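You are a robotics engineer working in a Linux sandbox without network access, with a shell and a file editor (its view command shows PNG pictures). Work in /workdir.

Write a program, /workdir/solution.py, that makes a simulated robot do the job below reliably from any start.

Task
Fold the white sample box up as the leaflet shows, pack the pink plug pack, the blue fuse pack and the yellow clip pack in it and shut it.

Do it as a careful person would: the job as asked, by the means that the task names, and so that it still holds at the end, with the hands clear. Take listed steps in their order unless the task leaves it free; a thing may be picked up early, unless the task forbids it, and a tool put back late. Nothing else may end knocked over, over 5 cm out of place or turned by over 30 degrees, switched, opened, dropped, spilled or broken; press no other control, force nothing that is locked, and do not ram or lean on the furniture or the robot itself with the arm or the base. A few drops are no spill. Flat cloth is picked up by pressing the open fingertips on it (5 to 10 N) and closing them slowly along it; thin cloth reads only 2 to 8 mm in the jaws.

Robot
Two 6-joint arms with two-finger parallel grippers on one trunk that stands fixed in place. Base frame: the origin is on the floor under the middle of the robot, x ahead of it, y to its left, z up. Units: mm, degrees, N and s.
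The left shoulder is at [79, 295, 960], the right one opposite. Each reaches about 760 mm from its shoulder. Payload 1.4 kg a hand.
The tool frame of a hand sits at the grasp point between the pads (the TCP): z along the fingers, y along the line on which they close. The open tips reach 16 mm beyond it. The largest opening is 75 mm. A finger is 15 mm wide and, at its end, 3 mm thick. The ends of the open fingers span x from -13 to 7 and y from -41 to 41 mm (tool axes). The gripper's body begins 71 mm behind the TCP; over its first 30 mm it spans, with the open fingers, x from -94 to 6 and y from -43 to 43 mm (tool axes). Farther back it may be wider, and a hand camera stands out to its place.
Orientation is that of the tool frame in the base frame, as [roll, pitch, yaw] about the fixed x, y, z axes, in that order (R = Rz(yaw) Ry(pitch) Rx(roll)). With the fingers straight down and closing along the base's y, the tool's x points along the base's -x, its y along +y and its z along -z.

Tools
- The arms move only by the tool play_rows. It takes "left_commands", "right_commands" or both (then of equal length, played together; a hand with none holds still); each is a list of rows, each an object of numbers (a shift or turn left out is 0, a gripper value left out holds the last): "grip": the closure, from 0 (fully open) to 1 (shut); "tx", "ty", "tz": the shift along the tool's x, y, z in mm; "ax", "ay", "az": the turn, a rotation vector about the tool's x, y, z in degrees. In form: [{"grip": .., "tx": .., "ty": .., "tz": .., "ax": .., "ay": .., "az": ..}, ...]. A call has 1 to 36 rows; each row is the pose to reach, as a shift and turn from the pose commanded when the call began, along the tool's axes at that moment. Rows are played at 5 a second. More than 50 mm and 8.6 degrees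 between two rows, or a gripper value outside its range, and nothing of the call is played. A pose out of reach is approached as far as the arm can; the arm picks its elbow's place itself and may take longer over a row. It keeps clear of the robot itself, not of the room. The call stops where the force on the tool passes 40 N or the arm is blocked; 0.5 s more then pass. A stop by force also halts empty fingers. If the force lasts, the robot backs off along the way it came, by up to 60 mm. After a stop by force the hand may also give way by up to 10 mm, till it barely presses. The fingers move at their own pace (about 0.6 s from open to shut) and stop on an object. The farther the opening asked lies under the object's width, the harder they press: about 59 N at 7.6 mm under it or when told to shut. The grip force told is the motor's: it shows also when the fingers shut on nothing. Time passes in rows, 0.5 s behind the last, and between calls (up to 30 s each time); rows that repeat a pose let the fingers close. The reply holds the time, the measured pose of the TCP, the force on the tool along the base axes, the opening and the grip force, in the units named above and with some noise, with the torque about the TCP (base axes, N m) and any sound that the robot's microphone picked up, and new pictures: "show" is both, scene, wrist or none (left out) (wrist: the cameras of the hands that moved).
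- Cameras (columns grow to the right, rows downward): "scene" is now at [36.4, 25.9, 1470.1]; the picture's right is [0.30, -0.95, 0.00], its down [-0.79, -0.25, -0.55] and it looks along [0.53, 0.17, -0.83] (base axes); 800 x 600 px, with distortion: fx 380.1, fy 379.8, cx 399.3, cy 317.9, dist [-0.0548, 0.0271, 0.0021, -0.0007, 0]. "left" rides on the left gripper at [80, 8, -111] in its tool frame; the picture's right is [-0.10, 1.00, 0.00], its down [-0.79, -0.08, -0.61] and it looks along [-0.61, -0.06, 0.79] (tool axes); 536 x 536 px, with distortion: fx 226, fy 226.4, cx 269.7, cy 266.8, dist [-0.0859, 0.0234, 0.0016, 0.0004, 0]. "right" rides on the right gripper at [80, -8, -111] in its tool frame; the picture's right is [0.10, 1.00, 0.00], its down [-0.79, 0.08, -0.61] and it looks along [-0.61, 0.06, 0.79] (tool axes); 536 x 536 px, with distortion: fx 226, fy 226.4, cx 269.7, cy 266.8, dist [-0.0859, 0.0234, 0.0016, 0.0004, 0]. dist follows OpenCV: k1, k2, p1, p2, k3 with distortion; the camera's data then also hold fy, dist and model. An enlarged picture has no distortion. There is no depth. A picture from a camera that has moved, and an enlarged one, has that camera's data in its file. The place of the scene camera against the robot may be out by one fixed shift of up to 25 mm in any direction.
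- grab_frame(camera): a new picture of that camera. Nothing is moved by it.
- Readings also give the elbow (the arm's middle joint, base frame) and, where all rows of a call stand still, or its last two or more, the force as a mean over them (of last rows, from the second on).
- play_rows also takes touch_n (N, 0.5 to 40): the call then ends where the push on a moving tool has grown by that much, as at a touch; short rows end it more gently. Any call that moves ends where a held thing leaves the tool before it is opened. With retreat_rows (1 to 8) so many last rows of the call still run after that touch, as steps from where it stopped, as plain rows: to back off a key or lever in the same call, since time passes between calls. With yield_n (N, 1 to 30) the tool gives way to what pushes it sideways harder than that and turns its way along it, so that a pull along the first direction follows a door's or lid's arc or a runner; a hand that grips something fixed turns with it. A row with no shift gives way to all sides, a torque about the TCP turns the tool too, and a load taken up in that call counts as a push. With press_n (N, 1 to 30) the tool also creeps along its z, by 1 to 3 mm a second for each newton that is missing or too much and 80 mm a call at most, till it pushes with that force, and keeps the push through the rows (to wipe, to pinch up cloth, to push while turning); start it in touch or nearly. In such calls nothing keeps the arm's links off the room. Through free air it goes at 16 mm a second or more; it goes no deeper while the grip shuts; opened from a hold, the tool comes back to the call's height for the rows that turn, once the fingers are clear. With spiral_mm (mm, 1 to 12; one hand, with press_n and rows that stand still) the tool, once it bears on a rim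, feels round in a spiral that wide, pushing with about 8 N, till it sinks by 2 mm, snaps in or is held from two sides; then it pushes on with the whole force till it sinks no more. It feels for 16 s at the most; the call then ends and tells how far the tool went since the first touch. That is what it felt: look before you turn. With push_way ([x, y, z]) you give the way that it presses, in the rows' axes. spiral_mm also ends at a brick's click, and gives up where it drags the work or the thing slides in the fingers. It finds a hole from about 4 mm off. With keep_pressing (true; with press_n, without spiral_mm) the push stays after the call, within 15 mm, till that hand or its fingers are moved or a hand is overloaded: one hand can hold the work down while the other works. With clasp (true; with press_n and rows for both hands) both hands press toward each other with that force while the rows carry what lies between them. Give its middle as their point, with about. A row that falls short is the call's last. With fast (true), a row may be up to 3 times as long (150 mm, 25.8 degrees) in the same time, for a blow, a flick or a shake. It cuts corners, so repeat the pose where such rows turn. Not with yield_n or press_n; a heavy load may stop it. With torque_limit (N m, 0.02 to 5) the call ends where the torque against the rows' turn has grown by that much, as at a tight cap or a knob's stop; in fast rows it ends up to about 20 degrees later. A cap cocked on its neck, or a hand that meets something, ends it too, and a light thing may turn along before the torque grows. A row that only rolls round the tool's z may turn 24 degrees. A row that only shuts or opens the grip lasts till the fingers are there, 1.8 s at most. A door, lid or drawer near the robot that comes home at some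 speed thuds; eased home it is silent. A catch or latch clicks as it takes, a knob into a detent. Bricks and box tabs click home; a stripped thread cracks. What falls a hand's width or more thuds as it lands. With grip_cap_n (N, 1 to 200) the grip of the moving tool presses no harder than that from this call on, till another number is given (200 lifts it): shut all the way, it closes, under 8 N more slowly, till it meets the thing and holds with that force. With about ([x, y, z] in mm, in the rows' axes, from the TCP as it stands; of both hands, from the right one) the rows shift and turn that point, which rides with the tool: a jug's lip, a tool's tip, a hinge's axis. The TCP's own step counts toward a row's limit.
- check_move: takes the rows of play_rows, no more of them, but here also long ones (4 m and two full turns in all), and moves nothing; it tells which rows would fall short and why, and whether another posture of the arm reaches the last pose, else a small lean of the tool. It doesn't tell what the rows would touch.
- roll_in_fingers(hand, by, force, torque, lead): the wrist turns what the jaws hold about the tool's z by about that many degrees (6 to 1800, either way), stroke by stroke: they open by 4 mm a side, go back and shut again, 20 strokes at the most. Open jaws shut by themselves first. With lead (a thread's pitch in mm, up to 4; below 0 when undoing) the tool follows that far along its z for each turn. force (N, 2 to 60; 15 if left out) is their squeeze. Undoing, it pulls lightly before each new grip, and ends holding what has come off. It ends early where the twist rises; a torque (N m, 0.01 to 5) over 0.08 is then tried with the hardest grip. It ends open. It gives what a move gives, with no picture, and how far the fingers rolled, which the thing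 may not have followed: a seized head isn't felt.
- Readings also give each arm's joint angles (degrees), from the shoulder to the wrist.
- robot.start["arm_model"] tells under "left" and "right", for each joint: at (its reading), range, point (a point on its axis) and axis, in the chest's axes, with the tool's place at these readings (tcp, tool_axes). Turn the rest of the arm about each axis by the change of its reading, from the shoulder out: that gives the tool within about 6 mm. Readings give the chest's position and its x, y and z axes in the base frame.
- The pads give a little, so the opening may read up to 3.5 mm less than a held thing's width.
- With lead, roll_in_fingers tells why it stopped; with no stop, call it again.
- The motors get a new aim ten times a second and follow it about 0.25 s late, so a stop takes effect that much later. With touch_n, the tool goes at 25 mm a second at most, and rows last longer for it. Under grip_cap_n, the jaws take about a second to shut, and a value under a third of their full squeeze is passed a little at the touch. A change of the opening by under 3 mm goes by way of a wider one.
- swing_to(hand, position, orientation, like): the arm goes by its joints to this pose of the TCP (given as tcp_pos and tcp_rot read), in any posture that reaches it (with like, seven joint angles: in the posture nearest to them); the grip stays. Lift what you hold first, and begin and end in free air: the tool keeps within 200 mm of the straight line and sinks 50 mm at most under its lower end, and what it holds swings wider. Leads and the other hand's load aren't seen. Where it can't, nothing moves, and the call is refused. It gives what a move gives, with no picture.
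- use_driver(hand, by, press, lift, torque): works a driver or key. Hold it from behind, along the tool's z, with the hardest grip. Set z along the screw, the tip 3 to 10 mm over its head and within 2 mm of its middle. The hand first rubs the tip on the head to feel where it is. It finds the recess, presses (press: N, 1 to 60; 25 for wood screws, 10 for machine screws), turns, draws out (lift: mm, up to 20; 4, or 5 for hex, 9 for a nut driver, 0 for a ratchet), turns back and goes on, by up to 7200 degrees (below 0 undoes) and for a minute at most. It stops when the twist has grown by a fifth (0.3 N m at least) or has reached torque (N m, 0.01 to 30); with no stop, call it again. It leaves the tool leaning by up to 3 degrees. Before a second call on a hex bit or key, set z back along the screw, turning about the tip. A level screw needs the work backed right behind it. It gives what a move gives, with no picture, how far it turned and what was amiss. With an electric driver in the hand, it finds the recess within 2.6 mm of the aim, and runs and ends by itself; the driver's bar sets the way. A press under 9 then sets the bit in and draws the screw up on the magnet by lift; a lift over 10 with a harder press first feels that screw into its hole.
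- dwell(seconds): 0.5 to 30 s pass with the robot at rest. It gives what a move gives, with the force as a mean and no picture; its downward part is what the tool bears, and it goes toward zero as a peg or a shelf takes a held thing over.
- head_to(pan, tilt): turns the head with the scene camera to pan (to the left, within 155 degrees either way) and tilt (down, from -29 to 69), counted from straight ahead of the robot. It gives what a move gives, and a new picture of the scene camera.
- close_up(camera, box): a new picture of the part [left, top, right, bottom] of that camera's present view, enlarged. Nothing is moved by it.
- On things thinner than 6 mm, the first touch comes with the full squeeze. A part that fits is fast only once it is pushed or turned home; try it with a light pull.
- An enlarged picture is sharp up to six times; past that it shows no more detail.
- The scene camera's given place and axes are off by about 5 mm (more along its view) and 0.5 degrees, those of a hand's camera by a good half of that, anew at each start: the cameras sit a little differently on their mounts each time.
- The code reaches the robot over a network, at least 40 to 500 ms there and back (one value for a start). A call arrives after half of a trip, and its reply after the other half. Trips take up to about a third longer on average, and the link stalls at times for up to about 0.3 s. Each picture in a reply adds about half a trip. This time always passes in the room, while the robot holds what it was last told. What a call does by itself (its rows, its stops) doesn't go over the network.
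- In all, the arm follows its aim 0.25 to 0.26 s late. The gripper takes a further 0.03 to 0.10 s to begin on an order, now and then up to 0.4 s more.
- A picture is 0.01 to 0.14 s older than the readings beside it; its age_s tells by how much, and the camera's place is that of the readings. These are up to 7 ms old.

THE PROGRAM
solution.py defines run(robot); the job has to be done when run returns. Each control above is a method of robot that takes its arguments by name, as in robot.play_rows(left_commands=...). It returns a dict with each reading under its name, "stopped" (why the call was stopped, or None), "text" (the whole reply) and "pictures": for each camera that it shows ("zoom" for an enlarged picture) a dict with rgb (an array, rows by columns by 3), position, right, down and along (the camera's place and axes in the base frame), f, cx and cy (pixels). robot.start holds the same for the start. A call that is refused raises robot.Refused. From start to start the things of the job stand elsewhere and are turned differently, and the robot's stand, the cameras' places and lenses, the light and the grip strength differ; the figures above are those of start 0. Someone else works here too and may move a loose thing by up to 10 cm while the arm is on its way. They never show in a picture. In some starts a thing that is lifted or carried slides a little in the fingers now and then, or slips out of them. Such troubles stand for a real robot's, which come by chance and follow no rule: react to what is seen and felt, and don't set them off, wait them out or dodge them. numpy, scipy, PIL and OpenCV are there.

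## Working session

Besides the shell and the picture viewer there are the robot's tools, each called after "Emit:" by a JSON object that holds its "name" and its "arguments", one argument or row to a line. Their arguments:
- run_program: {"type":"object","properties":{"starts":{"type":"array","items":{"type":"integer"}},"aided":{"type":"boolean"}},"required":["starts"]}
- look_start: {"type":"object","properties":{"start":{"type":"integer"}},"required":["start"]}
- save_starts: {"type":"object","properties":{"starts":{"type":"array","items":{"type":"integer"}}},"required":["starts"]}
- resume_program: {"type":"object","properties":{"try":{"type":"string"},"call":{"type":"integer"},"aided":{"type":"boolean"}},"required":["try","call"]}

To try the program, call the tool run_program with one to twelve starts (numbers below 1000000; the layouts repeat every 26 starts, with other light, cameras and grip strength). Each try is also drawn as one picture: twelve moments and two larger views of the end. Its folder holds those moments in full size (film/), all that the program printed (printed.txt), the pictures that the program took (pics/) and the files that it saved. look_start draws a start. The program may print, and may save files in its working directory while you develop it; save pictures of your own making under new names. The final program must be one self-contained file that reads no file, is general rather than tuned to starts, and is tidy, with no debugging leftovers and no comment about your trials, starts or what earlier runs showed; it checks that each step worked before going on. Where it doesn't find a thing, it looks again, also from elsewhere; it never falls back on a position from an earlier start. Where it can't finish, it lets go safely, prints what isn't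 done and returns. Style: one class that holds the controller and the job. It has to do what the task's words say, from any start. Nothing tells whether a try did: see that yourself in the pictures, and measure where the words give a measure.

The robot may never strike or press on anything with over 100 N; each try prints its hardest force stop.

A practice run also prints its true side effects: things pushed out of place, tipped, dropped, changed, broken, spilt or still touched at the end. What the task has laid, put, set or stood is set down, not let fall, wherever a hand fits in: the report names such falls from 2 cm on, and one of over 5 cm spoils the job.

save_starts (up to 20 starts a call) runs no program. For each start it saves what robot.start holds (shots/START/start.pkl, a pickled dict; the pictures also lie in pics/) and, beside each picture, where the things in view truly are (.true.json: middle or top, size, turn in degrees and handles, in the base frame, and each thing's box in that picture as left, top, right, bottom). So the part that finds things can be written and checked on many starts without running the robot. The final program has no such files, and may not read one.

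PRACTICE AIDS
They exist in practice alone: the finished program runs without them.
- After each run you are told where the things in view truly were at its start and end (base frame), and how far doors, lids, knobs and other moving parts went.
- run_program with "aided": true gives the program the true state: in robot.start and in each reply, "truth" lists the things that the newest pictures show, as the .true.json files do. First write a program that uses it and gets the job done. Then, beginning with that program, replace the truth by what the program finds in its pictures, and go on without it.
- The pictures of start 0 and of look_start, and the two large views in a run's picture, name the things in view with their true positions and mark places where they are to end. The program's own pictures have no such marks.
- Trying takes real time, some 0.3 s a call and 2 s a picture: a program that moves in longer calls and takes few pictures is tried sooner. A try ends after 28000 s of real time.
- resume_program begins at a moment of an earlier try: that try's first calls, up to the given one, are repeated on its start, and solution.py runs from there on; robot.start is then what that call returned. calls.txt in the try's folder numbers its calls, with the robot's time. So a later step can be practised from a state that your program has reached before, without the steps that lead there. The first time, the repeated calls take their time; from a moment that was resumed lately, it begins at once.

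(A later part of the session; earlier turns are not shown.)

```bash
cd /workdir && cat tf; tfx(){ awk -v a=$2 -v b=$3 '{n=($1=="#")?$2:$1} n+0==a{f=1} n+0>b{f=0} f' runs/$1/log.txt | grep '^#\|stopp\|block\|click' | grep -v 'glance' | sed 's/^# //; s/\[ */[/g; s/  */ /g; s/\. / /g; s/\.\]/]/g; s/front=/f/; s/rim=/r/; s/inner=/i/; s/NFE=/E/; s/FFE=//; s/NS=/S/; s/FS=//; s/play_rows.*\[.\(stopped\|heard\)/\1/; s/follow \(.\).*\[/== \1 [/' | cut -c1-80 | paste - - | sed 's/\t/ | /'; }; echo 107; tfx 078_start107 296 352; echo; tfx 078_start107 376 415; echo 106;  tfx 078_start106 394 425; echo 115; tfx 078_start115 315 326
```

```text
#!/bin/bash
# front trace: tf RUN from to
./tr $1 $2 $3 | grep -v 'glance\|way ' | sed 's/front=/f/; s/rim=/r/; s/inner=/i/; s/NFE=/E/; s/FFE=//; s/NS=/S/; s/FS=//; s/play_rows.*\[.\(stopped\|heard\)/\1/; s/follow \(.\).*\[/== \1 [/; s/ F \[/[/; s/stopped in row//' | cut -c1-${4:-76} | paste - - | expand -t 80 | sed 's/   */ | /'
107
296 r [3.2 -57.8 34.7] F [1 -2 14] w24 f91 r98 i21 E90 90 S92 90  |  == r [-16.6 47.2 -20 24 2.3 9 ]
298 r [-1.7 -49.6 32.9] F [1 -1 6] w24 f91 r98 i21 E90 90 S92 90  |  == r [-24.7 6 0 28.2 1 4 ]
303 r [-1.1 -47.5 40.6] F [1 -2 -0] w24 f91 r89 i15 E90 90 S89 89  | 305 r [-4.5 -50.2 31.9] F [-1 -1 7] w24 f89 r97 i24 E90 90 S90 90 
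306 stopped in row 3 (right hand): the held thing left the tool; the commanded p | 307 r [-3.1 -50.1 34.8] F [-4 0 2] w25 f89 r98 i26 E90 90 S90 90 
309 l [3.8 25.7 -0.2] F [1 0 18] w0 f88 r95 i18 E91 90 S90 90  | 311 r [0.8 -53.3 29.3] F [-1 0 10] w22 f88 r98 i32 E90 90 S90 90 
313 r [-1.7 -52.6 9 ] F [-0 1 6] w23 f88 r97 i60 E90 90 S90 90  | 315 r [-2.9 -50.9 2.8] F [-4 0 7] w28 f88 r97 i60 E90 90 S90 90 
317 r [-2 -51.3 3 ] F [-4 1 7] w28 f88 r97 i60 E90 90 S90 90  | 319 r [-1.9 -51.3 3.3] F [-2 1 6] w28 f88 r97 i60 E90 90 S90 90 
321 r [-2 -51.2 3.7] F [-2 1 5] w28 f88 r97 i60 E90 90 S90 90  | 323 r [-2 -51.2 3.9] F [-2 1 3] w28 f88 r96 i60 E90 90 S90 90 
 == r [-13 22 0 18 0 0] | 324 stopped in row 5 (right hand): the held thing left the tool; the commanded p
325 r [-2.3 -50.7 5.7] F [0 0 0] w19 f89 r75 i96 E90 90 S88 88  | 327 l [3.8 26.2 -0.8] F [1 -0 19] w0 f89 r70 i104 E90 90 S88 88 
329 r [5.3 -57 7.9] F [-1 0 -0] w17 f89 r70 i104 E90 90 S88 88  | 331 r [5.7 -57.9 8.1] F [2 2 -0] w9 f90 r70 i110 E90 90 S88 88 
333 r [5.5 -57.6 8.5] F [-1 0 -1] w16 f89 r70 i105 E90 90 S88 88  | 335 r [6.1 -59.4 21.1] F [0 0 -1] w18 f89 r70 i105 E90 90 S88 88 
337 r [6.5 -58.5 25.3] F [-3 -1 -0] w18 f89 r70 i105 E90 90 S88 88  |  == r [-3 7 0 0 0 25]
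339 r [7.8 -57.5 25.9] F [2 1 1] w9 f90 r69 i111 E90 90 S88 88  | 341 r [5.5 -57.5 21.2] F [-0 1 17] w9 f90 r70 i110 E90 90 S88 88 
343 r [5.6 -57.4 20.7] F [-1 0 19] w9 f90 r70 i110 E90 90 S88 88  | 345 r [5.9 -57.4 20.2] F [-3 1 20] w9 f90 r71 i109 E90 90 S88 88 
 == r [-41 64 0 55 0 0] | 347 r [6 -57.2 20.3] F [-6 -1 19] w9 f90 r71 i109 E90 90 S88 88 
349 r [8.3 -57.3 24.9] F [2 2 5] w9 f90 r71 i109 E90 90 S88 88  | 351 r [10.8 -55.8 18.6] F [-1 -0 0] w32 f90 r70 i108 E90 90 S88 88 

376 r [6.4 -116.3 30.8] F [1 -0 1] w20 f52 r53 i60 E88 88 S92 91  | 378 r [2.7 -93.6 33.7] F [2 -2 -1] w20 f55 r53 i60 E89 88 S92 91 
380 r [3.1 -82.3 40 ] F [0 -1 -0] w20 f68 r53 i60 E89 89 S92 91  | 382 r [4.4 -66.8 46.2] F [-1 0 -0] w20 f72 r53 i60 E89 89 S92 91 
384 r [4.9 -54.3 50.5] F [1 -2 -1] w30 f85 r53 i60 E89 89 S92 91  | 386 r [5.1 -54.6 50.5] F [-1 -1 -1] w30 f85 r53 i60 E89 89 S92 91 
388 r [5.1 -54.8 50.3] F [-2 -1 0] w30 f85 r53 i60 E89 89 S92 91  | 390 r [6.1 -56.6 50 ] F [-1 -1 0] w30 f82 r53 i60 E89 89 S92 91 
392 r [6.3 -46.6 48.3] F [-3 -3 -2] w30 f90 r53 i60 E90 90 S92 91  | 394 r [5.2 -47.2 42.7] F [0 -2 0] w22 f90 r57 i63 E90 90 S92 91 
396 r [-1.1 -50.2 29.9] F [2 0 1] w22 f86 r69 i76 E90 89 S92 91  |  == r [-16.5 6 0 20 1 4 ]
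401 r [-3.4 -47.2 32.9] F [-2 -4 -3] w22 f88 r65 i76 E90 90 S87 86  | 405 r [-13.7 -49.4 4.3] F [0 -2 3] w18 f89 r73 i95 E90 90 S88 88 
407 r [-11.4 -54.3 3.9] F [-3 -0 6] w20 f89 r73 i95 E90 90 S88 88  | 409 r [-10.6 -54.7 3.2] F [-9 -1 8] w20 f89 r73 i95 E90 90 S88 88 
411 r [-10.5 -54.9 3.6] F [-7 0 5] w20 f89 r73 i94 E90 90 S88 88  | 413 r [-10.3 -54.8 3.9] F [-7 -0 5] w20 f89 r73 i94 E90 90 S88 88 
415 r [-10 -54.8 4.3] F [-6 0 3] w20 f89 r73 i94 E90 90 S88 88  | 415 ASTRAY Astray something was in the right hand's way
106
 == r [-24.7 6 0 28.2 1 4 ] | 397 r [2.3 -47.2 43.1] F [-0 -2 -1] w24 f91 r79 i19 E90 90 S89 89 
399 r [-0.3 -51.3 30.7] F [1 -0 6] w26 f88 r97 i29 E90 90 S90 90  | 400 stopped in row 3 (right hand): the held thing left the tool; the commanded p
401 r [0.1 -50.2 31.6] F [-3 -0 5] w25 f87 r97 i26 E90 89 S90 90  | 402 stopped in row 2 (right hand): the held thing left the tool; the commanded p
403 l [7.1 11.4 6.9] F [0 -0 -0] w0 f87 r96 i25 E89 89 S90 90  | 405 l [5.6 15.9 2.7] F [2 1 17] w0 f87 r97 i28 E90 89 S90 90 
406 stopped in row 6 (right hand): the held thing left the tool; the commanded p | 407 r [1.9 -49.7 32.9] F [-1 1 9] w22 f88 r97 i31 E90 90 S90 90 
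409 l [5.3 16.9 1.5] F [3 -1 15] w0 f88 r97 i31 E89 89 S90 90  | 410 stopped in row 7 (right hand): the held thing left the tool; the commanded p
411 r [2.7 -48.6 32.7] F [-2 1 9] w22 f88 r97 i32 E89 89 S90 90  | 413 l [8.3 16.4 2.3] F [1 -0 16] w0 f88 r97 i31 E89 89 S90 90 
414 stopped in row 7 (right hand): the held thing left the tool; the commanded p | 415 r [3.2 -47.6 32.6] F [1 2 9] w22 f88 r97 i33 E89 89 S90 90 
416 stopped in row 9 (left hand): the arm was blocked; the commanded pose is now | 417 l [13.6 10.9 7.4] F [1 -0 -1] w0 f88 r97 i32 E89 89 S90 90 
417 ASTRAY Astray the arms were stopped | 419 stopped in row 3 (right hand): the held thing left the tool; the commanded p
115
315 r [3.8 -58.2 42.6] F [1 -2 11] w24 f90 r70 i28 E90 90 S92 92  |  == r [-12.2 44 -22 24 2.2 9.8]
316 stopped in row 1 (right hand): the arm was blocked (hand on something outsid | 317 r [7.7 -49 39.1] F [-1 -0 3] w24 f89 r88 i23 E90 90 S89 89 
317 ASTRAY Astray the arms were stopped | 
```

```bash
cd /workdir; ls; wc -l src/*; cat src/00_head*
```

```text
a_.py
b
ba.pkl
ba.py
ba2.py
build.py
cal2.py
core.py
dev.py
dry.py
dry2.py
ed.py
exp
ff.py
fg.py
fy.py
fz.py
gf.py
k.py
kin.py
lg
lk.py
log.txt
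mont.py
off.py
pics
pk.py
pl.py
po.py
pv.py
rect.py
replay.py
runs
shots
solution.py
sq
sqz.py
src
src_ctx10
src_ctx11
src_ctx12
src_ctx13
src_ctx14
src_ctx15
src_ctx6
src_ctx7
src_ctx9
st.py
start0
stiff.py
tf
tl
top.py
tr
tw.py
vt.py
vt2.py
vt3.py
vt4.py
vt5.py
vt6.py
vt7.py
vt8.py
wg.py
wh.py
wm
   295 src/00_head.py
   166 src/10_arm.py
   131 src/15_room.py
   287 src/20_see.py
   218 src/25_look.py
    71 src/30_hold.py
    85 src/35_shift.py
   126 src/40_fold.py
    93 src/45_ears.py
   143 src/50_front.py
   211 src/60_packs.py
    60 src/70_lid.py
    42 src/80_job.py
   154 src/90_dev.py
  2082 total
"""Fold the white sample box, pack the three packs in it and shut it.

Frames: "base" is the robot's; "table" lies in the table top where the flat blank was first seen; "box" rides
on the underside of the box's floor, with y toward the lid and z up. Units are mm, degrees and N.
"""
from functools import cache
from itertools import product

import cv2
import numpy as np
from numpy.linalg import inv, norm
from scipy.ndimage import map_coordinates
from scipy.optimize import least_squares
from scipy.spatial.distance import cdist
from scipy.spatial.transform import Rotation

HANDS = ("left", "right")

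# The arm's links, and its joints' ranges from the shoulder to the wrist.
SHOULDER_OUT, UPPER_ARM, FOREARM, ELBOW_BEND, WRIST_LINK = 20.0, 264.0, 252.2, 13.76, 74.0
WRIST_TO_TCP = np.array([44.0, 0.0, 166.3])
JOINT_LOW = np.array([-140.0, -88.0, 26.0, -88.0, -88.0, -118.0])
JOINT_HIGH = np.array([140.0, 118.0, 175.0, 88.0, 88.0, 118.0])
JOINT_STIFFNESS = np.array([70.0, 70.0, 45.0, 12.5, 10.5, 10.5])  # N m / rad
JOINT_LAG = np.array([0.16, 0.32, 0.28, 0.24, 0.3, 0.27])  # by which friction keeps a joint short of its aim
MOST_GIVE = 102.0  # a call that ends with the hand much farther than this from its aim counts as blocked
PASSING_GIVE = 160.0
MOST_ROWS = 36
ELBOW_STEPS = (9.0, 18.0)  # a row's most for a stretched and for a bent elbow; faster, its friction reads as a force
DOWN = np.diag([-1.0, 1.0, -1.0])
TRUNK_FRONT, TRUNK_TOP = 168.0, 875.0
LEAFLET_LEAN, TABLE_SIDE = 28.0, 80.0
FULL_OPENING = 75.0
TIP = 16.0  # how far the fingertips reach beyond the TCP
OPEN_TIPS = np.array([[6.5, -38.9, 15.5], [6.5, 38.9, 15.5]])  # their corners that the hand's camera sees
FINGER_BACK = (-22.0, 0.0, 0.0)  # a point between the fingers' slanted backs

# The blank: each panel's parent, a point on its crease, the crease's axis, and its outline when flat.
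CARD = 3.0
CREASE_MOMENT = 1.55  # N mm that bend one mm of crease
PANELS = {
    "floor": (None, (0, 0), (1, 0), [(-71.5, -61.5), (71.5, -61.5), (71.5, 61.5), (-71.5, 61.5)]),
    "front": ("floor", (0, -61.5), (-1, 0), [(-72.8, -61.5), (-72.8, -104.6), (72.8, -104.6), (72.8, -61.5)]),
    "rim": ("front", (0, -104.6), (-1, 0), [(-68.7, -104.6), (-68.7, -111.3), (68.7, -111.3), (68.7, -104.6)]),
    "inner": ("rim", (0, -111.3), (-1, 0),
              [(-68.7, -111.3), (-66, -151.1), (-56.7, -151.1), (-54.7, -154), (-23.7, -154), (-21.7, -151.1),
               (21.7, -151.1), (23.7, -154), (54.7, -154), (56.7, -151.1), (66, -151.1), (68.7, -111.3)]),
    "back": ("floor", (0, 61.5), (1, 0), [(71.5, 61.5), (71.5, 104.7), (-71.5, 104.7), (-71.5, 61.5)]),
    "lid": ("back", (0, 104.7), (1, 0), [(67, 104.7), (67, 217.6), (-67, 217.6), (-67, 104.7)]),
    "flap": ("lid", (0, 217.6), (1, 0), [(62.3, 217.6), (50.7, 252), (-50.7, 252), (-62.3, 217.6)]),
}
for _side, _s in (("far", 1), ("near", -1)):
    for _name, _parent, _point, _axis, _outline in (
            ("side", "floor", (71.5, 0), (0, -1), [(71.5, -58.2), (114.5, -58.2), (114.5, 58.2), (71.5, 58.2)]),
            ("front ear", _side + " side", (94, -58.2), (-1, 0),
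             [(75.6, -58.2), (75.6, -113), (103, -113), (112.6, -93), (112.6, -58.2)]),
            ("back ear", _side + " side", (94, 58.2), (1, 0),
             [(112.6, 58.2), (112.6, 88), (103, 108.4), (75.6, 108.4), (75.6, 58.2)]),
            ("wing", "lid", (67, 161), (0, -1),
             [(67, 111), (74, 112.7), (80, 116.8), (87, 123.7), (94, 134.7), (102, 149), (102, 197.2), (67, 210.2)])):
        PANELS[_side + " " + _name] = (_parent, (_s * _point[0], _point[1]), (_axis[0], _s * _axis[1]),
                                       [(_s * x, y) for x, y in _outline][::_s])
MOST_BEND = {"front": 91, "rim": 92, "back": 91, "lid": 98, "near side": 92, "far side": 92}
SLOTS = [[(x, -56.5), (x, -52), (x + 37, -52), (x + 37, -56.5)] for x in (-57.5, 20.5)]

# The packs: each one's size, and two mixes of red, green and blue that are both large for its colour alone.
PACKS = {"pink plug pack": ((62, 36, 19), [(2, -2, 0), (0, -5, 6)]),
         "blue fuse pack": ((50, 30, 18), [(-1, 0, 1), (0, -2, 2)]),
         "yellow clip pack": ((55, 40, 19), [(0, 0.8, -0.8), (-2, 3, 0)])}
# Where they go in the box, each with its turn; mirrored will do as well. They have to leave room for the wings and flap.
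BERTHS = {"pink plug pack": (25, 23, 0), "blue fuse pack": (26, -23, 0), "yellow clip pack": (-36, 3, 90)}
STOWAGE = [(-63.5, -48), (63.5, -48), (63.5, 56), (-63.5, 56)]
CROWDED_BEYOND, CROWD_HEIGHT = 320.0, 75.0  # this far before the blank's floor, other things stand among the packs
CORNERS = np.array(list(product((-1, 1), repeat=3)))

# How light things look; two that are only one step apart may look alike.
CUT, BACKGROUND, STEEP, LEVEL = range(4)

# Pinching a panel: its width and the places along its crease that suit; the forces down, inward and of the grip.
PINCHES = {"near side": (43, (0, 22, -22, 45, -45)), "far side": (43, (0, 22, -22, 45, -45)),
           "near wing": (35, (-10, 3, -27)), "far wing": (35, (10, -3, 27)),
           "flap": (34.4, (0, 20, -20, 38, -38)), "rim": (46.5, (0,))}
PINCH_PUSH, PINCH_PULL, PINCH_GRIP = 22.0, 10.0, 15.0
TILTS = (0, 15, -15, 30, -30)
EAR_SWEEPS = {"far back ear": 153.0, "near back ear": 147.0, "far front ear": 138.0, "near front ear": 138.0}

# Strokes across a crease: the inner fingertip's place (outward, up), the inward roll, the opening, the push (inward,
# down), how near the hand has to come, and how many seconds it stays.
LOOSELY = 99.0


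def by_outer_tip(out, up, roll, opening, *others):
    return out - opening * np.cos(np.radians(roll)), up - opening * np.sin(np.radians(roll)), roll, opening, *others


def by_flap(back, rise, flap, off, opening, *others):
    """A row with the outer fingertip some way off the flap, at some angles of the back wall, the lid's rise and the flap."""
    tip = np.exp(1j * np.radians([90, back, 180 - rise, 180 - rise + flap])) @ [1.5, 43.2, 112.9, 21.5 - (1.5 + off) * 1j]
    return by_outer_tip(-123 - tip.real, tip.imag, rise - 65, opening, *others)


# The front wall: feeling for the table; getting under the wall's end and lifting it; standing the wall up by that end and
# tucking the end in or, if it is bent far already, taking it between the fingers; squeezing the two walls together;
# pulling the inner one down into the slots.
FEEL_TABLE = [(108, 25, -45, 0, 0, 0, LOOSELY, 0), (101, 10, -45, 0, 0, 0, 3, 0), (101, 0, -45, 0, 0, 2, LOOSELY, 0)]
WEDGE = [(99, 3.7, -45, 0, 0, 0, 1.7, 0), (81, 4.2, -45, 0, 1, 0, 6, 0), (66, 20, -45, 0, 2.5, -1.5, 12, 0),
         (56, 38, -42, 0, 3, -1.5, 10, 0), (46, 50, -38, 0, 2, -1.5, 10, 0), (31, 61, -34, 0, 2, -1, 10, 0),
         (14, 68, -30, 0, 2, 0, 10, 0), (-4, 68, -28, 0, 2.5, 1, 6, 1), (20, 68, -30, 0, 0, 0, LOOSELY, 0),
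         (64, 62, -35, 0, 0, 0, LOOSELY, 0)]
STAND_WALL = [(70, 44.5, -35, 0, 0, 0, LOOSELY, 0), (42, 44.5, -35, 0, 0, 0, 3, 0), (29.5, 51, -34, 10, 1, 0, 8, 0),
              (15.5, 56.5, -29, 18, 1.5, 0, 8, 0), (1.5, 58.5, -24, 24, 2.5, 0.5, 5, 0)]
AT_RIM, RIM_LEVER, RIM_PUSH = (2.8, 43.5, -22, 24, 0, 0, LOOSELY, 0), 15.0, 16.0
KEEP_OVER = [by_outer_tip(6, 39, -20, 24, 2.3, 9, LOOSELY, 1)]
TUCK = [by_outer_tip(*row) for row in (
    (4, 43, -22, 24, 4, 1.5, LOOSELY, 1.4), (4, 38, -24, 23, 3.5, 8, LOOSELY, 0.6), (3.5, 33, -25, 22, 3, 10, LOOSELY, 1),
    (3.5, 28, -20, 23, 2.5, 10, LOOSELY, 6), (3.5, 19, 0, 28.2, 1.5, 7, LOOSELY, 6), (3.5, 6, 0, 28.2, 1, 4, 4, 0.6))]
FORK = [by_outer_tip(*row) for row in (
    (85, 50, -48, 20, 0, 0, LOOSELY, 0), (58, 20, -50, 20, 0, 0, 3, 0), (40, 27, -50, 20, 1, 0, 8, 0),
    (25, 33, -50, 20, 1.5, 0, 9, 0), (14, 35, -50, 20, 2.5, 0, 9, 0), (5, 35, -48, 30, 4, 0, 4, 0),
    (3, 36, -35, 30, 5, 0, LOOSELY, 0), (3, 37, -18, 22, 4.5, 2, LOOSELY, 0.6), (3, 36, -14, 22, 3.5, 6, LOOSELY, 0))]
FORK_DOWN = [by_outer_tip(*row) for row in (
    (3, 38, -14, 22, 4.5, 1, LOOSELY, 1.4), (3, 35, 0, 18, 4, 8, LOOSELY, 20), (3.5, 20, 0, 20, 2, 6, LOOSELY, 0.6),
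    (3.5, 6, 0, 20, 1, 4, 4, 0.6))]
ASTRIDE = [by_outer_tip(*row) for row in ((10, 66, 0, 40, 0, 0, LOOSELY, 0), (8, 7, 0, 36, 0, 0, 3, 0))]
SQUEEZE = [by_outer_tip(*row) for row in (
    (2.5, 6, 0, 17, 0, 0, LOOSELY, 0.6), (-3, 6, 0, 0, 0, 0, LOOSELY, 1.6), (4, 7, 0, 16, 0, 0, LOOSELY, 0.6),
    (5, 22, 0, 18, 0, 0, 4, 0))]
PULL_DOWN = [(-3, 22, 0, 0, 0, 0, LOOSELY, 1.4), (-3, 16, 0, 0, 0, 12, LOOSELY, 1), (-3, 11, 0, 0, 0, 18, LOOSELY, 1),
             (-3, 7, 0, 0, 0, 25, LOOSELY, 2)]
LEAVE_WALL = [by_outer_tip(*row) for row in (
    (-3, 7, 0, 0, 0, 12, LOOSELY, 1), (-3, 7, 0, 0, 0, 1, LOOSELY, 0), (10, 9, 0, 32, 0, 0, LOOSELY, 0.6),
    (14, 64, 0, 55, 0, 0, LOOSELY, 0))]
PRESS_RIM = [(-5, 58, 0, 0, 0, 0, 1.5, 0), (-5, 50, 0, 0, 0, 0, 1.5, 0), (-5, 46, 0, 0, 0, 2, LOOSELY, 0),
             (-5, 46, 0, 0, 0, 10, LOOSELY, 0.4), (-5, 46, 0, 0, 0, 20, LOOSELY, 1), (-5, 60, 0, 0, 0, 0, LOOSELY, 0)]

# The lid. The right hand tips the box by its front wall, keeps it from sliding, and then takes the lid's corner
# between its fingertips to fold the flap in. The left hand gets under the lid, turns it over, and then backs the box.
CLAMP = [(-17, 62, 0, 27, 0, 0, LOOSELY, 0), (-17, 52, 0, 27, 0, 0, 2.5, 0), (-17, 27, 0, 27, 0, 0, 3, 0),
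         (-3.3, 27, 0, 0, 0, 0, LOOSELY, 1)]
TIP_BOX = [(3.4, 31, -14, 0, 0, -1.5, LOOSELY, 0)]
HOLD_BOX = [(-3.3, 27, 0, 0, 0, 0, 2, 0), (-3.3, 27, 0, 0, 0, 12, LOOSELY, 0)]
STOP_FRONT = [by_outer_tip(*row) for row in (
    (-3.3, 27, 0, 0, 1.5, 0, LOOSELY, 0), (2, 27, 0, 24, 1, 0, LOOSELY, 0.6), (2, 40, -5, 28, 1, 0, LOOSELY, 0),
    (2.5, 38, -25, 38, 1.5, 0, LOOSELY, 0), (3.5, 35, -48, 36, 1.5, 0, LOOSELY, 0), (3.5, 35, -48, 22, 1.5, 0, LOOSELY, 0.4))]
UNDER_LID = [(188, 44, -45, 0, 0, 0, LOOSELY, 0), (180, 10, -45, 0, 0, 0, 4, 0), (130, 14, -45, 0, 0, 0, 9, 0),
             (122, 45, -45, 0, 0, -1.5, 9, 0)]
LIFT_LID = [(102, 76, -45, 0, 1, -1, 9, 0), (74, 94, -43, 0, 1, -1, 9, 0), (44, 101, -40, 0, 1.5, 0, 9, 0),
            (10, 102, -40, 0, 2, 0, 6, 0), (-12, 100, -42, 0, 2, 0.5, 6, 2), (50, 94, -42, 0, 0, 0, LOOSELY, 0),
            (88, 70, -45, 0, 0, 0, LOOSELY, 0), (140, 55, -45, 0, 0, 0, LOOSELY, 0)]
UNDER_BACK = [(140, 44, -45, 0, 0, 0, LOOSELY, 0), (80, 14, -45, 0, 0, 0, 6, 0), (28, 14, -45, 0, 0.5, 0, 4, 0),
              (24, 24, -45, 0, 1, -2, LOOSELY, 0)]
LIFT_BACK = [(20, 27, -43, 0, 4, -4, 4, 0), (12, 31, -38, 0, 5, -2, 4, 0), (4, 34, -30, 0, 6, 0, 3, 6),
             (40, 22, -45, 0, 0, 0, LOOSELY, 0), (140, 40, -45, 0, 0, 0, LOOSELY, 0)]
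TURN_LID = [(165, 55, -45, 0, 0, 0, LOOSELY, 0), (112, 58, -45, 0, 0, 0, LOOSELY, 0), (88, 92, -43, 0, 0.5, 0, 9, 0),
            (54, 116, -40, 0, 1, 0, 9, 0), (6, 127, -40, 0, 1.5, 0, 9, 0), (-28, 124, -42, 0, 2, 1, 6, 0),
            (-54, 112, -34, 0, 1.5, 1.5, 9, 0), (-70, 92, -28, 0, 1, 2, 3.5, 0)]
STOP_BACK = [(-62, 112, -28, 0, 0, 0, LOOSELY, 0), (30, 100, -12, 0, 0, 0, LOOSELY, 0), (30, 8, -8, 0, 0, 0, 3, 0),
             (12, 4, -8, 0, 0, 0, 2, 0), (12, -2, -8, 0, 0, 3, LOOSELY, 0), (12, 0, -8, 0, 0, 15, LOOSELY, 0)]
TAKE_FLAP = [by_outer_tip(34, 50, -48, 22, 0, 0, LOOSELY, 0), (30, 110, -45, 22, 0, 0, LOOSELY, 0),
             by_flap(91, 32, 58, 22, 34, 0, 0, LOOSELY, 0), by_flap(91, 32, 58, 9, 34, 0, 0, 2, 0),
             by_flap(91, 32, 64, 0, 34, 1.3, 2.2, LOOSELY, 0)]
FOLD_FLAP = [by_flap(89, 31, 74, 0, 34, 2.2, 2.5, 3, 0), by_flap(86, 28, 87, 0, 30.5, 3.2, 2.6, 3, 0),
             by_flap(86, 25, 98, 0, 27, 4, 2.6, 2.5, 0), by_flap(86, 21, 107, 0, 27, 4.8, 2.4, 2, 0),
             by_flap(86, 17, 107, 0, 27, 4.8, 2.2, 2.5, 0), by_flap(86, 13.5, 104, 0, 27, 4.2, 2, LOOSELY, 0)]
PRESS_LID = [by_outer_tip(*row) for row in (
    (-9, 48, -38, 30.5, 1, 2, LOOSELY, 0), (-6.5, 47, -25, 34, 0, 2.5, 3, 0), (-6.5, 46.5, -10, 34, 0, 4, LOOSELY, 0),
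    (-6.5, 46, -2.5, 34, 0, 9, LOOSELY, 3), (-6.5, 46, -2.5, 34, 0, 0, LOOSELY, 0), (-6.5, 75, 0, 34, 0, 0, LOOSELY, 0))]

# Who works at which crease and which way round; the rows and the spots on the table that a step needs room for.
AT_FRONT, AT_BACK = ("right", "front", 1), ("left", "back", -1)
STRADDLES = {"front": ({AT_FRONT: [WEDGE[0], STAND_WALL[-1], FORK[1], TUCK[-1], PRESS_RIM[0]]},
                       [(0, -140, 5), (0, -165, 5), (0, -182, 20), (0, 25, 0)]),
             "lid": ({AT_FRONT: [CLAMP[0], TAKE_FLAP[1], TAKE_FLAP[2], FOLD_FLAP[-1], PRESS_LID[-1]],
                      AT_BACK: [UNDER_LID[0], TURN_LID[4], TURN_LID[-1], STOP_BACK[1], STOP_BACK[-1]]}, [(0, 75, 0)])}


class Stuck(Exception):
    """A step that could not be done."""


class Astray(Stuck):
    """An attempt that was broken off; it may be made again after a new look."""


def other(hand):
    return HANDS[hand == "left"]


def turn(axis, angles):
    """The rotation about x, y or z by an angle, or by each of many."""
    k, angles = "xyz".index(axis), np.radians(angles)
    i, j = (k + 1) % 3, (k + 2) % 3
    matrix = np.zeros(np.shape(angles) + (3, 3))
    matrix[..., k, k], matrix[..., i, i], matrix[..., j, j] = 1.0, np.cos(angles), np.cos(angles)
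    matrix[..., j, i], matrix[..., i, j] = np.sin(angles), -np.sin(angles)
    return matrix


def pose(position=(0, 0, 0), rotation=np.eye(3)):
    position, rotation = np.asarray(position, float), np.asarray(rotation, float)
    matrix = np.zeros(np.broadcast_shapes(position.shape[:-1], rotation.shape[:-2]) + (4, 4))
    matrix[..., :3, :3], matrix[..., :3, 3], matrix[..., 3, 3] = rotation, position, 1.0
    return matrix


def from_step(step):
    """The pose of a shift and a rotation vector."""
    step = np.array(step, float)
    return pose(step[..., :3], Rotation.from_rotvec(step[..., 3:], degrees=True).as_matrix())


def to_step(matrix):
    return np.concatenate([matrix[..., :3, 3], Rotation.from_matrix(matrix[..., :3, :3]).as_rotvec(degrees=True)], -1)


def placed(points, rotation, point_in_tool):
    """The tool poses that bring a point of the tool to given points."""
    return pose(np.asarray(points, float) - (rotation @ np.asarray(point_in_tool, float)[..., None])[..., 0], rotation)


def apply(matrix, points):
    return np.asarray(points, float) @ matrix[:3, :3].T + matrix[:3, 3]


def unit(vectors):
    vectors = np.asarray(vectors, float)
    return vectors / np.maximum(norm(vectors, axis=-1, keepdims=True), 1e-9)


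def moved_by(matrices, points):
    """Some points, as each of many poses moves them."""
    return np.asarray(points, float) @ np.swapaxes(matrices[..., :3, :3], -1, -2) + matrices[..., None, :3, 3]


def borders(outline):
    """The lines (a, b, c) around an outline's convex hull, with ax + by + c below zero inside."""
    corners = cv2.convexHull(np.float32(outline)[:, :2].copy())[:, 0].astype(float)
    normals = unit(np.roll(corners, -1, 0) - corners)[:, ::-1] * [1, -1]
    return np.c_[normals, -(corners * normals).sum(1)]


def outside(outline, points):
    """How far points lie outside an outline's convex hull, seen from above."""
    lines = borders(outline)
    return (points[..., :2] @ lines[:, :2].T + lines[:, 2]).max(-1)


def apart(one, other):
    """How unlike two poses are, with a degree weighed like a millimetre."""
    return norm(to_step(inv(one) @ other))


# Out of the scene camera's view; from there the left hand's camera sees the box from its end.
PARKED = {"left": pose([320, 400, 1000], turn("z", -64) @ turn("y", -40) @ DOWN),
          "right": pose([230, -430, 1000], turn("z", 42) @ DOWN)}


class BoxJob:
    """The controller and the job."""

    def __init__(self, robot):
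        self.robot = robot
        self.reading = robot.start
        chest = np.array(robot.start["chest position"])
        self.shoulder = {h: chest + [*robot.start["arm_model"][h]["point"][0][:2], 0.0] for h in HANDS}
        self.command = {h: self.read_pose(h) for h in HANDS}
        self.aimed = {h: self.inverse(h, self.command[h]) for h in HANDS}
        self.lead = {h: np.zeros(6) for h in HANDS}
        self.sag = {h: np.zeros(6) for h in HANDS}
        self.opening = {h: FULL_OPENING for h in HANDS}
        self.holder = None
        self.unsure = set()
        self.joint_error = {h: np.zeros(6) for h in HANDS}
        self.arm_base = {h: pose() for h in HANDS}
        self.mount = {h: inv(self.read_pose(h)) @ self.camera_pose(robot.start["pictures"][h]) for h in HANDS}
        self.mount_error = {h: np.zeros(6) for h in HANDS}
        self.sightings = {h: [] for h in HANDS}
        self.sighted_at = {}
        self.tip_rays = {h: [] for h in HANDS}
        self.lens = dict(robot.start["pictures"])
        self.scene_base = pose()
        self.table = pose()
        self.box = pose()
        self.leaflet = pose()
        self.angle = dict.fromkeys(PANELS, 0.0)
        self.ground = self.box_points()
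        self.packs = {}
        self.set_down = set()
        self.clear = 0.0
        self.clicks = 0
        self.stops = 0
        self.rim_turned = False
        self.presses_home = 0
        self.setbacks = 0
```

```bash
cd /workdir; cat src/50_front*; cat src/10_arm*
```

```text
    # ---------------------------------------------------------------- working across a crease

    def straddling(self, way, rows):
        """Poses and aims of a hand that closes across a crease.

        A row holds the place of the inner fingertip (outward, up), the inward roll, the opening, and the push
        (inward, down).
        """
        hand, crease, flip, tilt = way
        out, up, roll, opening, inward, down = np.array([row[:6] for row in rows], float).T
        upright, zero = turn("x", tilt) @ turn("z", 90 * flip) @ DOWN, 0 * roll
        inner = np.c_[zero + np.clip(-40 * upright[2, 0], -6, 7), flip * opening / 2, zero + TIP]
        tools = crease[..., None, :, :] @ placed(np.c_[out, zero, up], turn("y", -roll) @ upright, inner)
        return tools, self.pushing(hand, tools, np.c_[-inward, zero, -down] @ inv(crease[..., :3, :3]), inner)

    def straddle_room(self, way, rows):
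        tools, aims = self.straddling(way, rows)
        return np.minimum(self.reach_room(way[0], tools) - 3, self.reach_room(way[0], aims)).min(-1)

    def straddle_way(self, step, post):
        """A hand, its crease and its way round, with the tilt that suits a step best."""
        (hand, panel, flip), rows = post, STRADDLES[step][0][post]

        def merit(way):
            bulk = self.bulk(hand, self.straddling(way, rows)[0], 30)
            return min(self.straddle_room(way, rows), self.world_gap(bulk).min() + 10, 15) - 0.25 * abs(way[3] - 8 * flip)

        return max(((hand, self.crease_frame(panel), flip, tilt) for tilt in range(-32, 33, 4)), key=merit)

    def follow(self, way, rows, **options):
        """Go through rows under light loads, and make up for what the soft arm falls short by.

        Each row also tells how near the hand has to come, and how many seconds it stays. Returns by how much the
        last row was missed.
        """
        hand, extra, hold = way[0], np.zeros(3), inv(self.box) @ self.aim(other(way[0]))
        for tool, aim, (_, _, _, opening, _, down, near, stay) in zip(*self.straddling(way, rows), rows):
            extra = extra * (near < LOOSELY or down > 0)
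            for _ in range(4):
                done = self.move(hand, [pose(extra) @ aim], 12.0, opening, int(5 * stay), **options)
                miss = apply(tool, (0, 0, TIP)) - self.tip(hand)
                if not done:
                    self.press_anew(other(hand), hold)
                    continue
                extra = np.clip(extra + np.clip(0.6 * miss, -5, 5) * (1, 1, near < LOOSELY), -16, 16)
                if norm(miss) < near:
                    break
            if norm(miss) > near + 12:
                raise Astray("something was in the %s hand's way" % hand)
        return norm(miss)

    def press_anew(self, hand, aim):
        """Card that slides between the fingers stops both arms; after that, but no other stop, the holding hand goes on."""
        for _ in range(3):
            if "left the tool" in self.reading["stopped"] and self.move(hand, [aim], 12.0):
                return
        raise Astray("the arms were stopped")

    def begin(self, way, rows, go, **options):
        """Go to the first of some rows, and follow the others."""
        go(way[0], self.straddling(way, rows)[0][0], rows[0][3])
        self.follow(way, rows[1:], **options)

    # ---------------------------------------------------------------- the front wall

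    def hold_floor(self, way, rows, go):
        """Press the box's floor down with the left hand, clear of some rows of the right one."""
        stroke = 0, "right", *self.straddling(way, rows), [row[3] for row in rows]
        self.hold_for([stroke], [(0, 15), (0, 25), (0, 35)], 16, [{}], go)

    def lift_front(self):
        """Get under the front wall's bent end and raise the wall; it sinks back about halfway."""
        self.make_room("front")
        way = self.straddle_way("front", AT_FRONT)
        self.hold_floor(way, WEDGE, self.approach)
        self.begin(way, FEEL_TABLE, self.travel)
        level = np.clip(self.tip("right") - apply(self.straddling(way, FEEL_TABLE)[0][-1], (0, 0, TIP)), -2, 6)[2]
        self.follow(way, [(out, up + level, *rest) for out, up, *rest in WEDGE])
        self.angle["front"] = 46

    def push_over(self, way):
        """Turn the standing wall's end over, pushing a little harder whenever it does not give.

        The push keeps square to the lever from the rim's crease, as a steeper one would slide off or bend the inner
        crease instead. On too short a lever it is flatter, so that the fingertip slides up.
        """
        pivot, force, last = apply(self.straddling(way, [AT_RIM])[0][0], (0, 0, TIP)), 4.0, 0.0
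        for _ in range(20):
            out, _, up = (self.tip("right") - pivot) @ way[1][:3, :3]
            lean, short = np.arctan2(-out, up), max(RIM_LEVER - np.hypot(out, up), 0)
            stalled = lean < last + 0.2
            if lean > np.radians(60 if stalled and force == RIM_PUSH else 100):
                self.rim_turned = True
                return self.follow(way, KEEP_OVER)
            force, last = min(force + 1.5 * stalled, RIM_PUSH), lean
            slope = np.clip(lean + 0.07 - 0.06 * short, 0, np.arccos(2.2 / force))
            self.follow(way, [np.add(AT_RIM, (-RIM_LEVER * np.sin(lean), RIM_LEVER * np.cos(lean), 0, 0,
                                              force * np.cos(slope), force * np.sin(slope), 0, 0))])
        raise Astray("the front wall's end would not turn over")

    def roll_front(self):
        """Roll the front wall's end over the ears and down into the box, till its tabs click into their slots.

        The ears of sagging sides stand too high for the rim, so the left hand first keeps the sides upright. Upright
        sides pinch the inner wall, so it then goes over to the floor.
        """
        self.make_room("front")
        way, caught, clicks = self.straddle_way("front", AT_FRONT), self.front_caught(), self.clicks
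        if caught:
            self.hold_floor(way, ASTRIDE, self.approach)
            self.begin(way, ASTRIDE, self.travel, grip_cap_n=40)
        else:
            drop = np.interp(self.bent("rim"), (18, 28), (0, 3))
            over, down = [(out, up - drop, *rest) for out, up, *rest in STAND_WALL], TUCK
            if self.rim_turned or self.bent("rim") > 52:
                over, down = FORK, FORK_DOWN
            self.press_ears(["far back ear", "near back ear"], 16)
            self.begin(way, over, self.travel, grip_cap_n=40)
            if down is TUCK:
                self.push_over(way)
            self.angle.update({"front": 90, "rim": 90, "near side": 88, "far side": 88, "near front ear": 90, "far front ear": 90})
            self.hold_floor(way, down, self.travel)
            self.follow(way, down)
        self.follow(way, SQUEEZE)
        self.follow(way, PULL_DOWN, grip_cap_n=13)
        self.follow(way, LEAVE_WALL, grip_cap_n=40)
        if caught or self.clicks > clicks:
            self.follow(way, PRESS_RIM)
        self.presses_home += caught

    def front_caught(self):
        """Whether the front wall stands, as it does only with its tabs in the slots."""
        return self.angle["front"] > 76 and self.bent("rim") > 80

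    def front_locked(self):
        """Whether the wall stands, and its tabs were heard to click or else were pressed home twice more."""
        return self.front_caught() and max(self.clicks, self.presses_home) >= 2

    def fold_front(self):
        self.bend("rim", 80, 1, 11, "front")
        self.repeat(self.lift_front, ["rim", "front"], lambda: self.angle["front"] > 35, 5, "the box's front wall would not rise")
        self.repeat(self.roll_front, ["rim", "front"], self.front_locked, 8, "the box's front wall would not lock")
        self.angle.update(front=90, rim=90)
    # ---------------------------------------------------------------- the arms

    def read_pose(self, hand):
        roll, pitch, yaw = self.reading[hand + "_tcp_rot"]
        return pose(self.reading[hand + "_tcp_pos"], turn("z", yaw) @ turn("y", pitch) @ turn("x", roll))

    def forward(self, hand, joints):
        """The tool's pose in the base frame at these joint angles."""
        q = np.radians(joints)
        upper, fore, wrist = q[..., 1], q[..., 1] + q[..., 2] - np.radians(ELBOW_BEND), q[..., 1:4].sum(-1)
        out = SHOULDER_OUT + UPPER_ARM * np.sin(upper) + FOREARM * np.sin(fore) + WRIST_LINK * np.sin(wrist)
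        up = UPPER_ARM * np.cos(upper) + FOREARM * np.cos(fore) + WRIST_LINK * np.cos(wrist)
        rotation = (turn("z", joints[..., 0]) @ turn("y", np.degrees(wrist)) @ turn("x", joints[..., 4])
                    @ turn("z", joints[..., 5]))
        centre = self.shoulder[hand] + np.stack([out * np.cos(q[..., 0]), out * np.sin(q[..., 0]), up], -1)
        return pose(centre + rotation @ WRIST_TO_TCP, rotation)

    def inverse(self, hand, poses):
        """The joint angles for poses in the base frame; out of reach, the elbow leaves its range."""
        x, z = poses[..., :3, 0], poses[..., :3, 2]
        centre = poses[..., :3, 3] - poses[..., :3, :3] @ WRIST_TO_TCP - self.shoulder[hand]
        swing = np.arctan2(centre[..., 1], centre[..., 0])
        radial = np.stack([np.cos(swing), np.sin(swing), 0 * swing], -1)
        across = np.cross([0, 0, 1], radial)
        wrist = np.arctan2((z * radial).sum(-1), z[..., 2]) % (2 * np.pi)
        lean = -np.arcsin(np.clip((z * across).sum(-1), -1, 1))
        unrolled = unit(np.cross(across, z))
        roll = np.arctan2((np.cross(unrolled, x) * z).sum(-1), (unrolled * x).sum(-1))
        out = (centre * radial).sum(-1) - SHOULDER_OUT - WRIST_LINK * np.sin(wrist)
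        up = centre[..., 2] - WRIST_LINK * np.cos(wrist)
        stretch = (out ** 2 + up ** 2 - UPPER_ARM ** 2 - FOREARM ** 2) / (2 * UPPER_ARM * FOREARM)
        bend = np.arccos(np.clip(stretch, -1, 1)) - np.arccosh(np.maximum(stretch, 1))
        upper = np.arctan2(out, up) - np.arctan2(FOREARM * np.sin(bend), UPPER_ARM + FOREARM * np.cos(bend))
        elbow = bend + np.radians(ELBOW_BEND)
        return np.degrees(np.stack([swing, upper, elbow, wrist - upper - elbow, lean, roll], -1))

    def true_pose(self, hand, read):
        """Where the tool truly is in the table frame when the motors read this pose."""
        return self.arm_base[hand] @ self.forward(hand, self.inverse(hand, read) + self.joint_error[hand])

    def joints_for(self, hand, poses):
        return self.inverse(hand, inv(self.arm_base[hand]) @ poses) - self.joint_error[hand]

    @staticmethod
    def within_range(joints, margin):
        """The nearest joint angles that the arm can take; an overstretched arm is drawn in along itself."""
        joints = joints + np.maximum(JOINT_LOW[2] + margin - joints[..., 2:3], 0) * [0, -0.49, 1, -0.51, 0, 0]
        return np.clip(joints, JOINT_LOW + margin, JOINT_HIGH - margin)

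    def where(self, hand):
        return self.true_pose(hand, self.read_pose(hand))

    def aim(self, hand):
        return self.arm_base[hand] @ self.forward(hand, self.aimed[hand] + self.joint_error[hand])

    def force(self, hand):
        """The force on the tool along the box's axes."""
        force = self.reading.get(hand + "_mean force") or self.reading[hand + "_wrist_force"]
        return (self.table @ self.box)[:3, :3].T @ force

    def pushing(self, hand, tools, forces, point_in_tool=(0, 0, TIP), most=MOST_GIVE):
        """The poses to ask for so that the soft arm stays at poses and pushes with forces, both in the box frame."""
        frame = inv(self.box) @ self.arm_base[hand]
        joints = self.inverse(hand, inv(frame) @ tools)
        nudged = frame @ self.forward(hand, joints[..., None, :] + np.vstack([np.zeros(6), np.eye(6)]) * 0.01)
        tips = nudged[..., :3, 3] + (nudged[..., :3, :3] * np.asarray(point_in_tool)[..., None, None, :]).sum(-1)
        levers = (tips[..., 1:, :] - tips[..., :1, :]) / 1000 / np.radians(0.01)
        turns = (levers * np.asarray(forces, float)[..., None, :]).sum(-1) / JOINT_STIFFNESS
        give = 950 * norm((levers * turns[..., None]).sum(-2), axis=-1, keepdims=True)
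        return frame @ self.forward(hand, joints + np.degrees(turns) / np.maximum(give / most, 1))

    @staticmethod
    def spread(start, poses, step, angle=7.0):
        """Poses along straight lines through the given ones, at most a row apart."""
        rows = []
        for goal in poses:
            whole = to_step(inv(start) @ goal)
            count = max(1, int(np.ceil(max(norm(whole[:3]) / step, norm(whole[3:]) / angle) - 0.05)))
            rows += list(start @ from_step(np.outer(np.arange(1, count + 1) / count, whole)))
            start = goal
        return rows

    def rows_for(self, hand, tools, step, openings):
        """The motor poses and grips of the rows that lead through poses in the box frame.

        The motors are asked for a little more than the aim, against sag and friction; the last aim and lead are
        returned too.
        """
        rows, grips, last, aimed, lead = [self.command[hand]], [], self.aim(hand), self.aimed[hand], self.lead[hand]
        for tool, width in zip(self.box @ np.array(tools), np.broadcast_to(openings, len(tools))):
            for joints in self.within_range(self.joints_for(hand, np.array(self.spread(last, [tool], step))), 0.5):
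                parts = 1 + int(abs(joints - aimed)[2] / np.interp(joints[2], (40, 80), ELBOW_STEPS))
                for change in [(joints - aimed) / parts] * parts:
                    aimed = aimed + change
                    lead = lead + (JOINT_LAG * np.sign(change) - self.sag[hand] - lead) * (1 - np.exp(-abs(change)))
                    rows += self.spread(rows[-1], [self.forward(hand, aimed + lead)], 47.0, 8.1)
            grips, last = grips + [1 - float(width) / FULL_OPENING] * (len(rows) - 1 - len(grips)), tool
        return rows[1:], grips, aimed, lead

    def move(self, hand, tools, step=30.0, opening=None, rest=0, **options):
        """Lead a hand through poses in the box frame, with one opening or one for each; False if it was stopped."""
        rows, grips, aimed, lead = self.rows_for(hand, list(tools) or [inv(self.box) @ self.aim(hand)], step,
                                                 self.opening[hand] if opening is None else opening)
        rows, grips = np.array(rows + rows[-1:] * rest), grips + grips[-1:] * rest
        self.opening[hand] = (1 - grips[-1]) * FULL_OPENING
        for first in range(0, len(rows), MOST_ROWS):
            steps = to_step(inv(self.command[hand]) @ rows[first:first + MOST_ROWS]).tolist()
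            commands = [dict(zip(("tx", "ty", "tz", "ax", "ay", "az"), s), grip=g) for s, g in zip(steps, grips[first:])]
            self.reading = self.robot.play_rows(**{hand + "_commands": commands}, **options)
            self.clicks += self.reading["text"].count("click")
            self.command[hand], self.aimed[hand], self.lead[hand] = rows[first:first + MOST_ROWS][-1], aimed, lead
            for halted in HANDS if self.reading["stopped"] else [hand] * (hand + " hand out of reach" in self.reading["text"]):
                self.commanded(halted, self.read_pose(halted))
                self.unsure.add(halted)
            if self.reading["stopped"]:
                self.stops += 1
                return False
        return True

    def push(self, hand, *course, **options):
        """Move a hand, and break the attempt off if it is stopped."""
        if not self.move(hand, *course, **options):
            raise Astray("the %s hand was stopped" % hand)

    def wait(self, seconds):
        self.reading = self.robot.dwell(seconds=seconds)

    def commanded(self, hand, command):
        self.command[hand], self.lead[hand] = command, -self.sag[hand]
        self.aimed[hand] = self.inverse(hand, command) + self.sag[hand]

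    def swing(self, hand, goal):
        """Go by the joints to a pose in the base frame; False if the arm finds no way."""
        angles = Rotation.from_matrix(goal[:3, :3]).as_euler("xyz", degrees=True)
        try:
            self.reading = self.robot.swing_to(hand=hand, position=goal[:3, 3].tolist(), orientation=angles.tolist())
        except self.robot.Refused:
            return False
        self.commanded(hand, self.read_pose(hand) if self.reading["stopped"] else goal)
        self.unsure.discard(hand)
        return True

    def regain(self, hand):
        """After a stop it isn't known which pose the rows count from; set it anew, a little higher."""
        for _ in range(3):
            joints = self.within_range(self.inverse(hand, pose([0, 0, 10]) @ self.read_pose(hand)), 3)
            if self.swing(hand, self.forward(hand, joints)):
                return
            self.move(hand, [pose([0, 0, 30]) @ inv(self.box) @ self.where(hand)])

    def tip(self, hand):
        """Where the middle between a hand's fingertips is in the box frame."""
        return apply(inv(self.box) @ self.where(hand), (0, 0, TIP))

    def settle(self, hand, within):
        """In free air, learn how the arm sags, and make up for what the fingertips are still off their aim."""
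        for attempt in range(5):
            short = np.clip(self.aimed[hand] - self.inverse(hand, self.read_pose(hand)), -1, 1)
            off = norm(apply(inv(self.box) @ self.aim(hand), (0, 0, TIP)) - self.tip(hand))
            self.sag[hand] = self.sag[hand] - 0.25 * short * (attempt == 0 and hand not in self.unsure)
            if off < within:
                return
            if off > 20 or hand in self.unsure:
                raise Astray("the %s hand did not get to its place" % hand)
            self.lead[hand] = self.lead[hand] + 0.8 * short
            self.move(hand, [])
```

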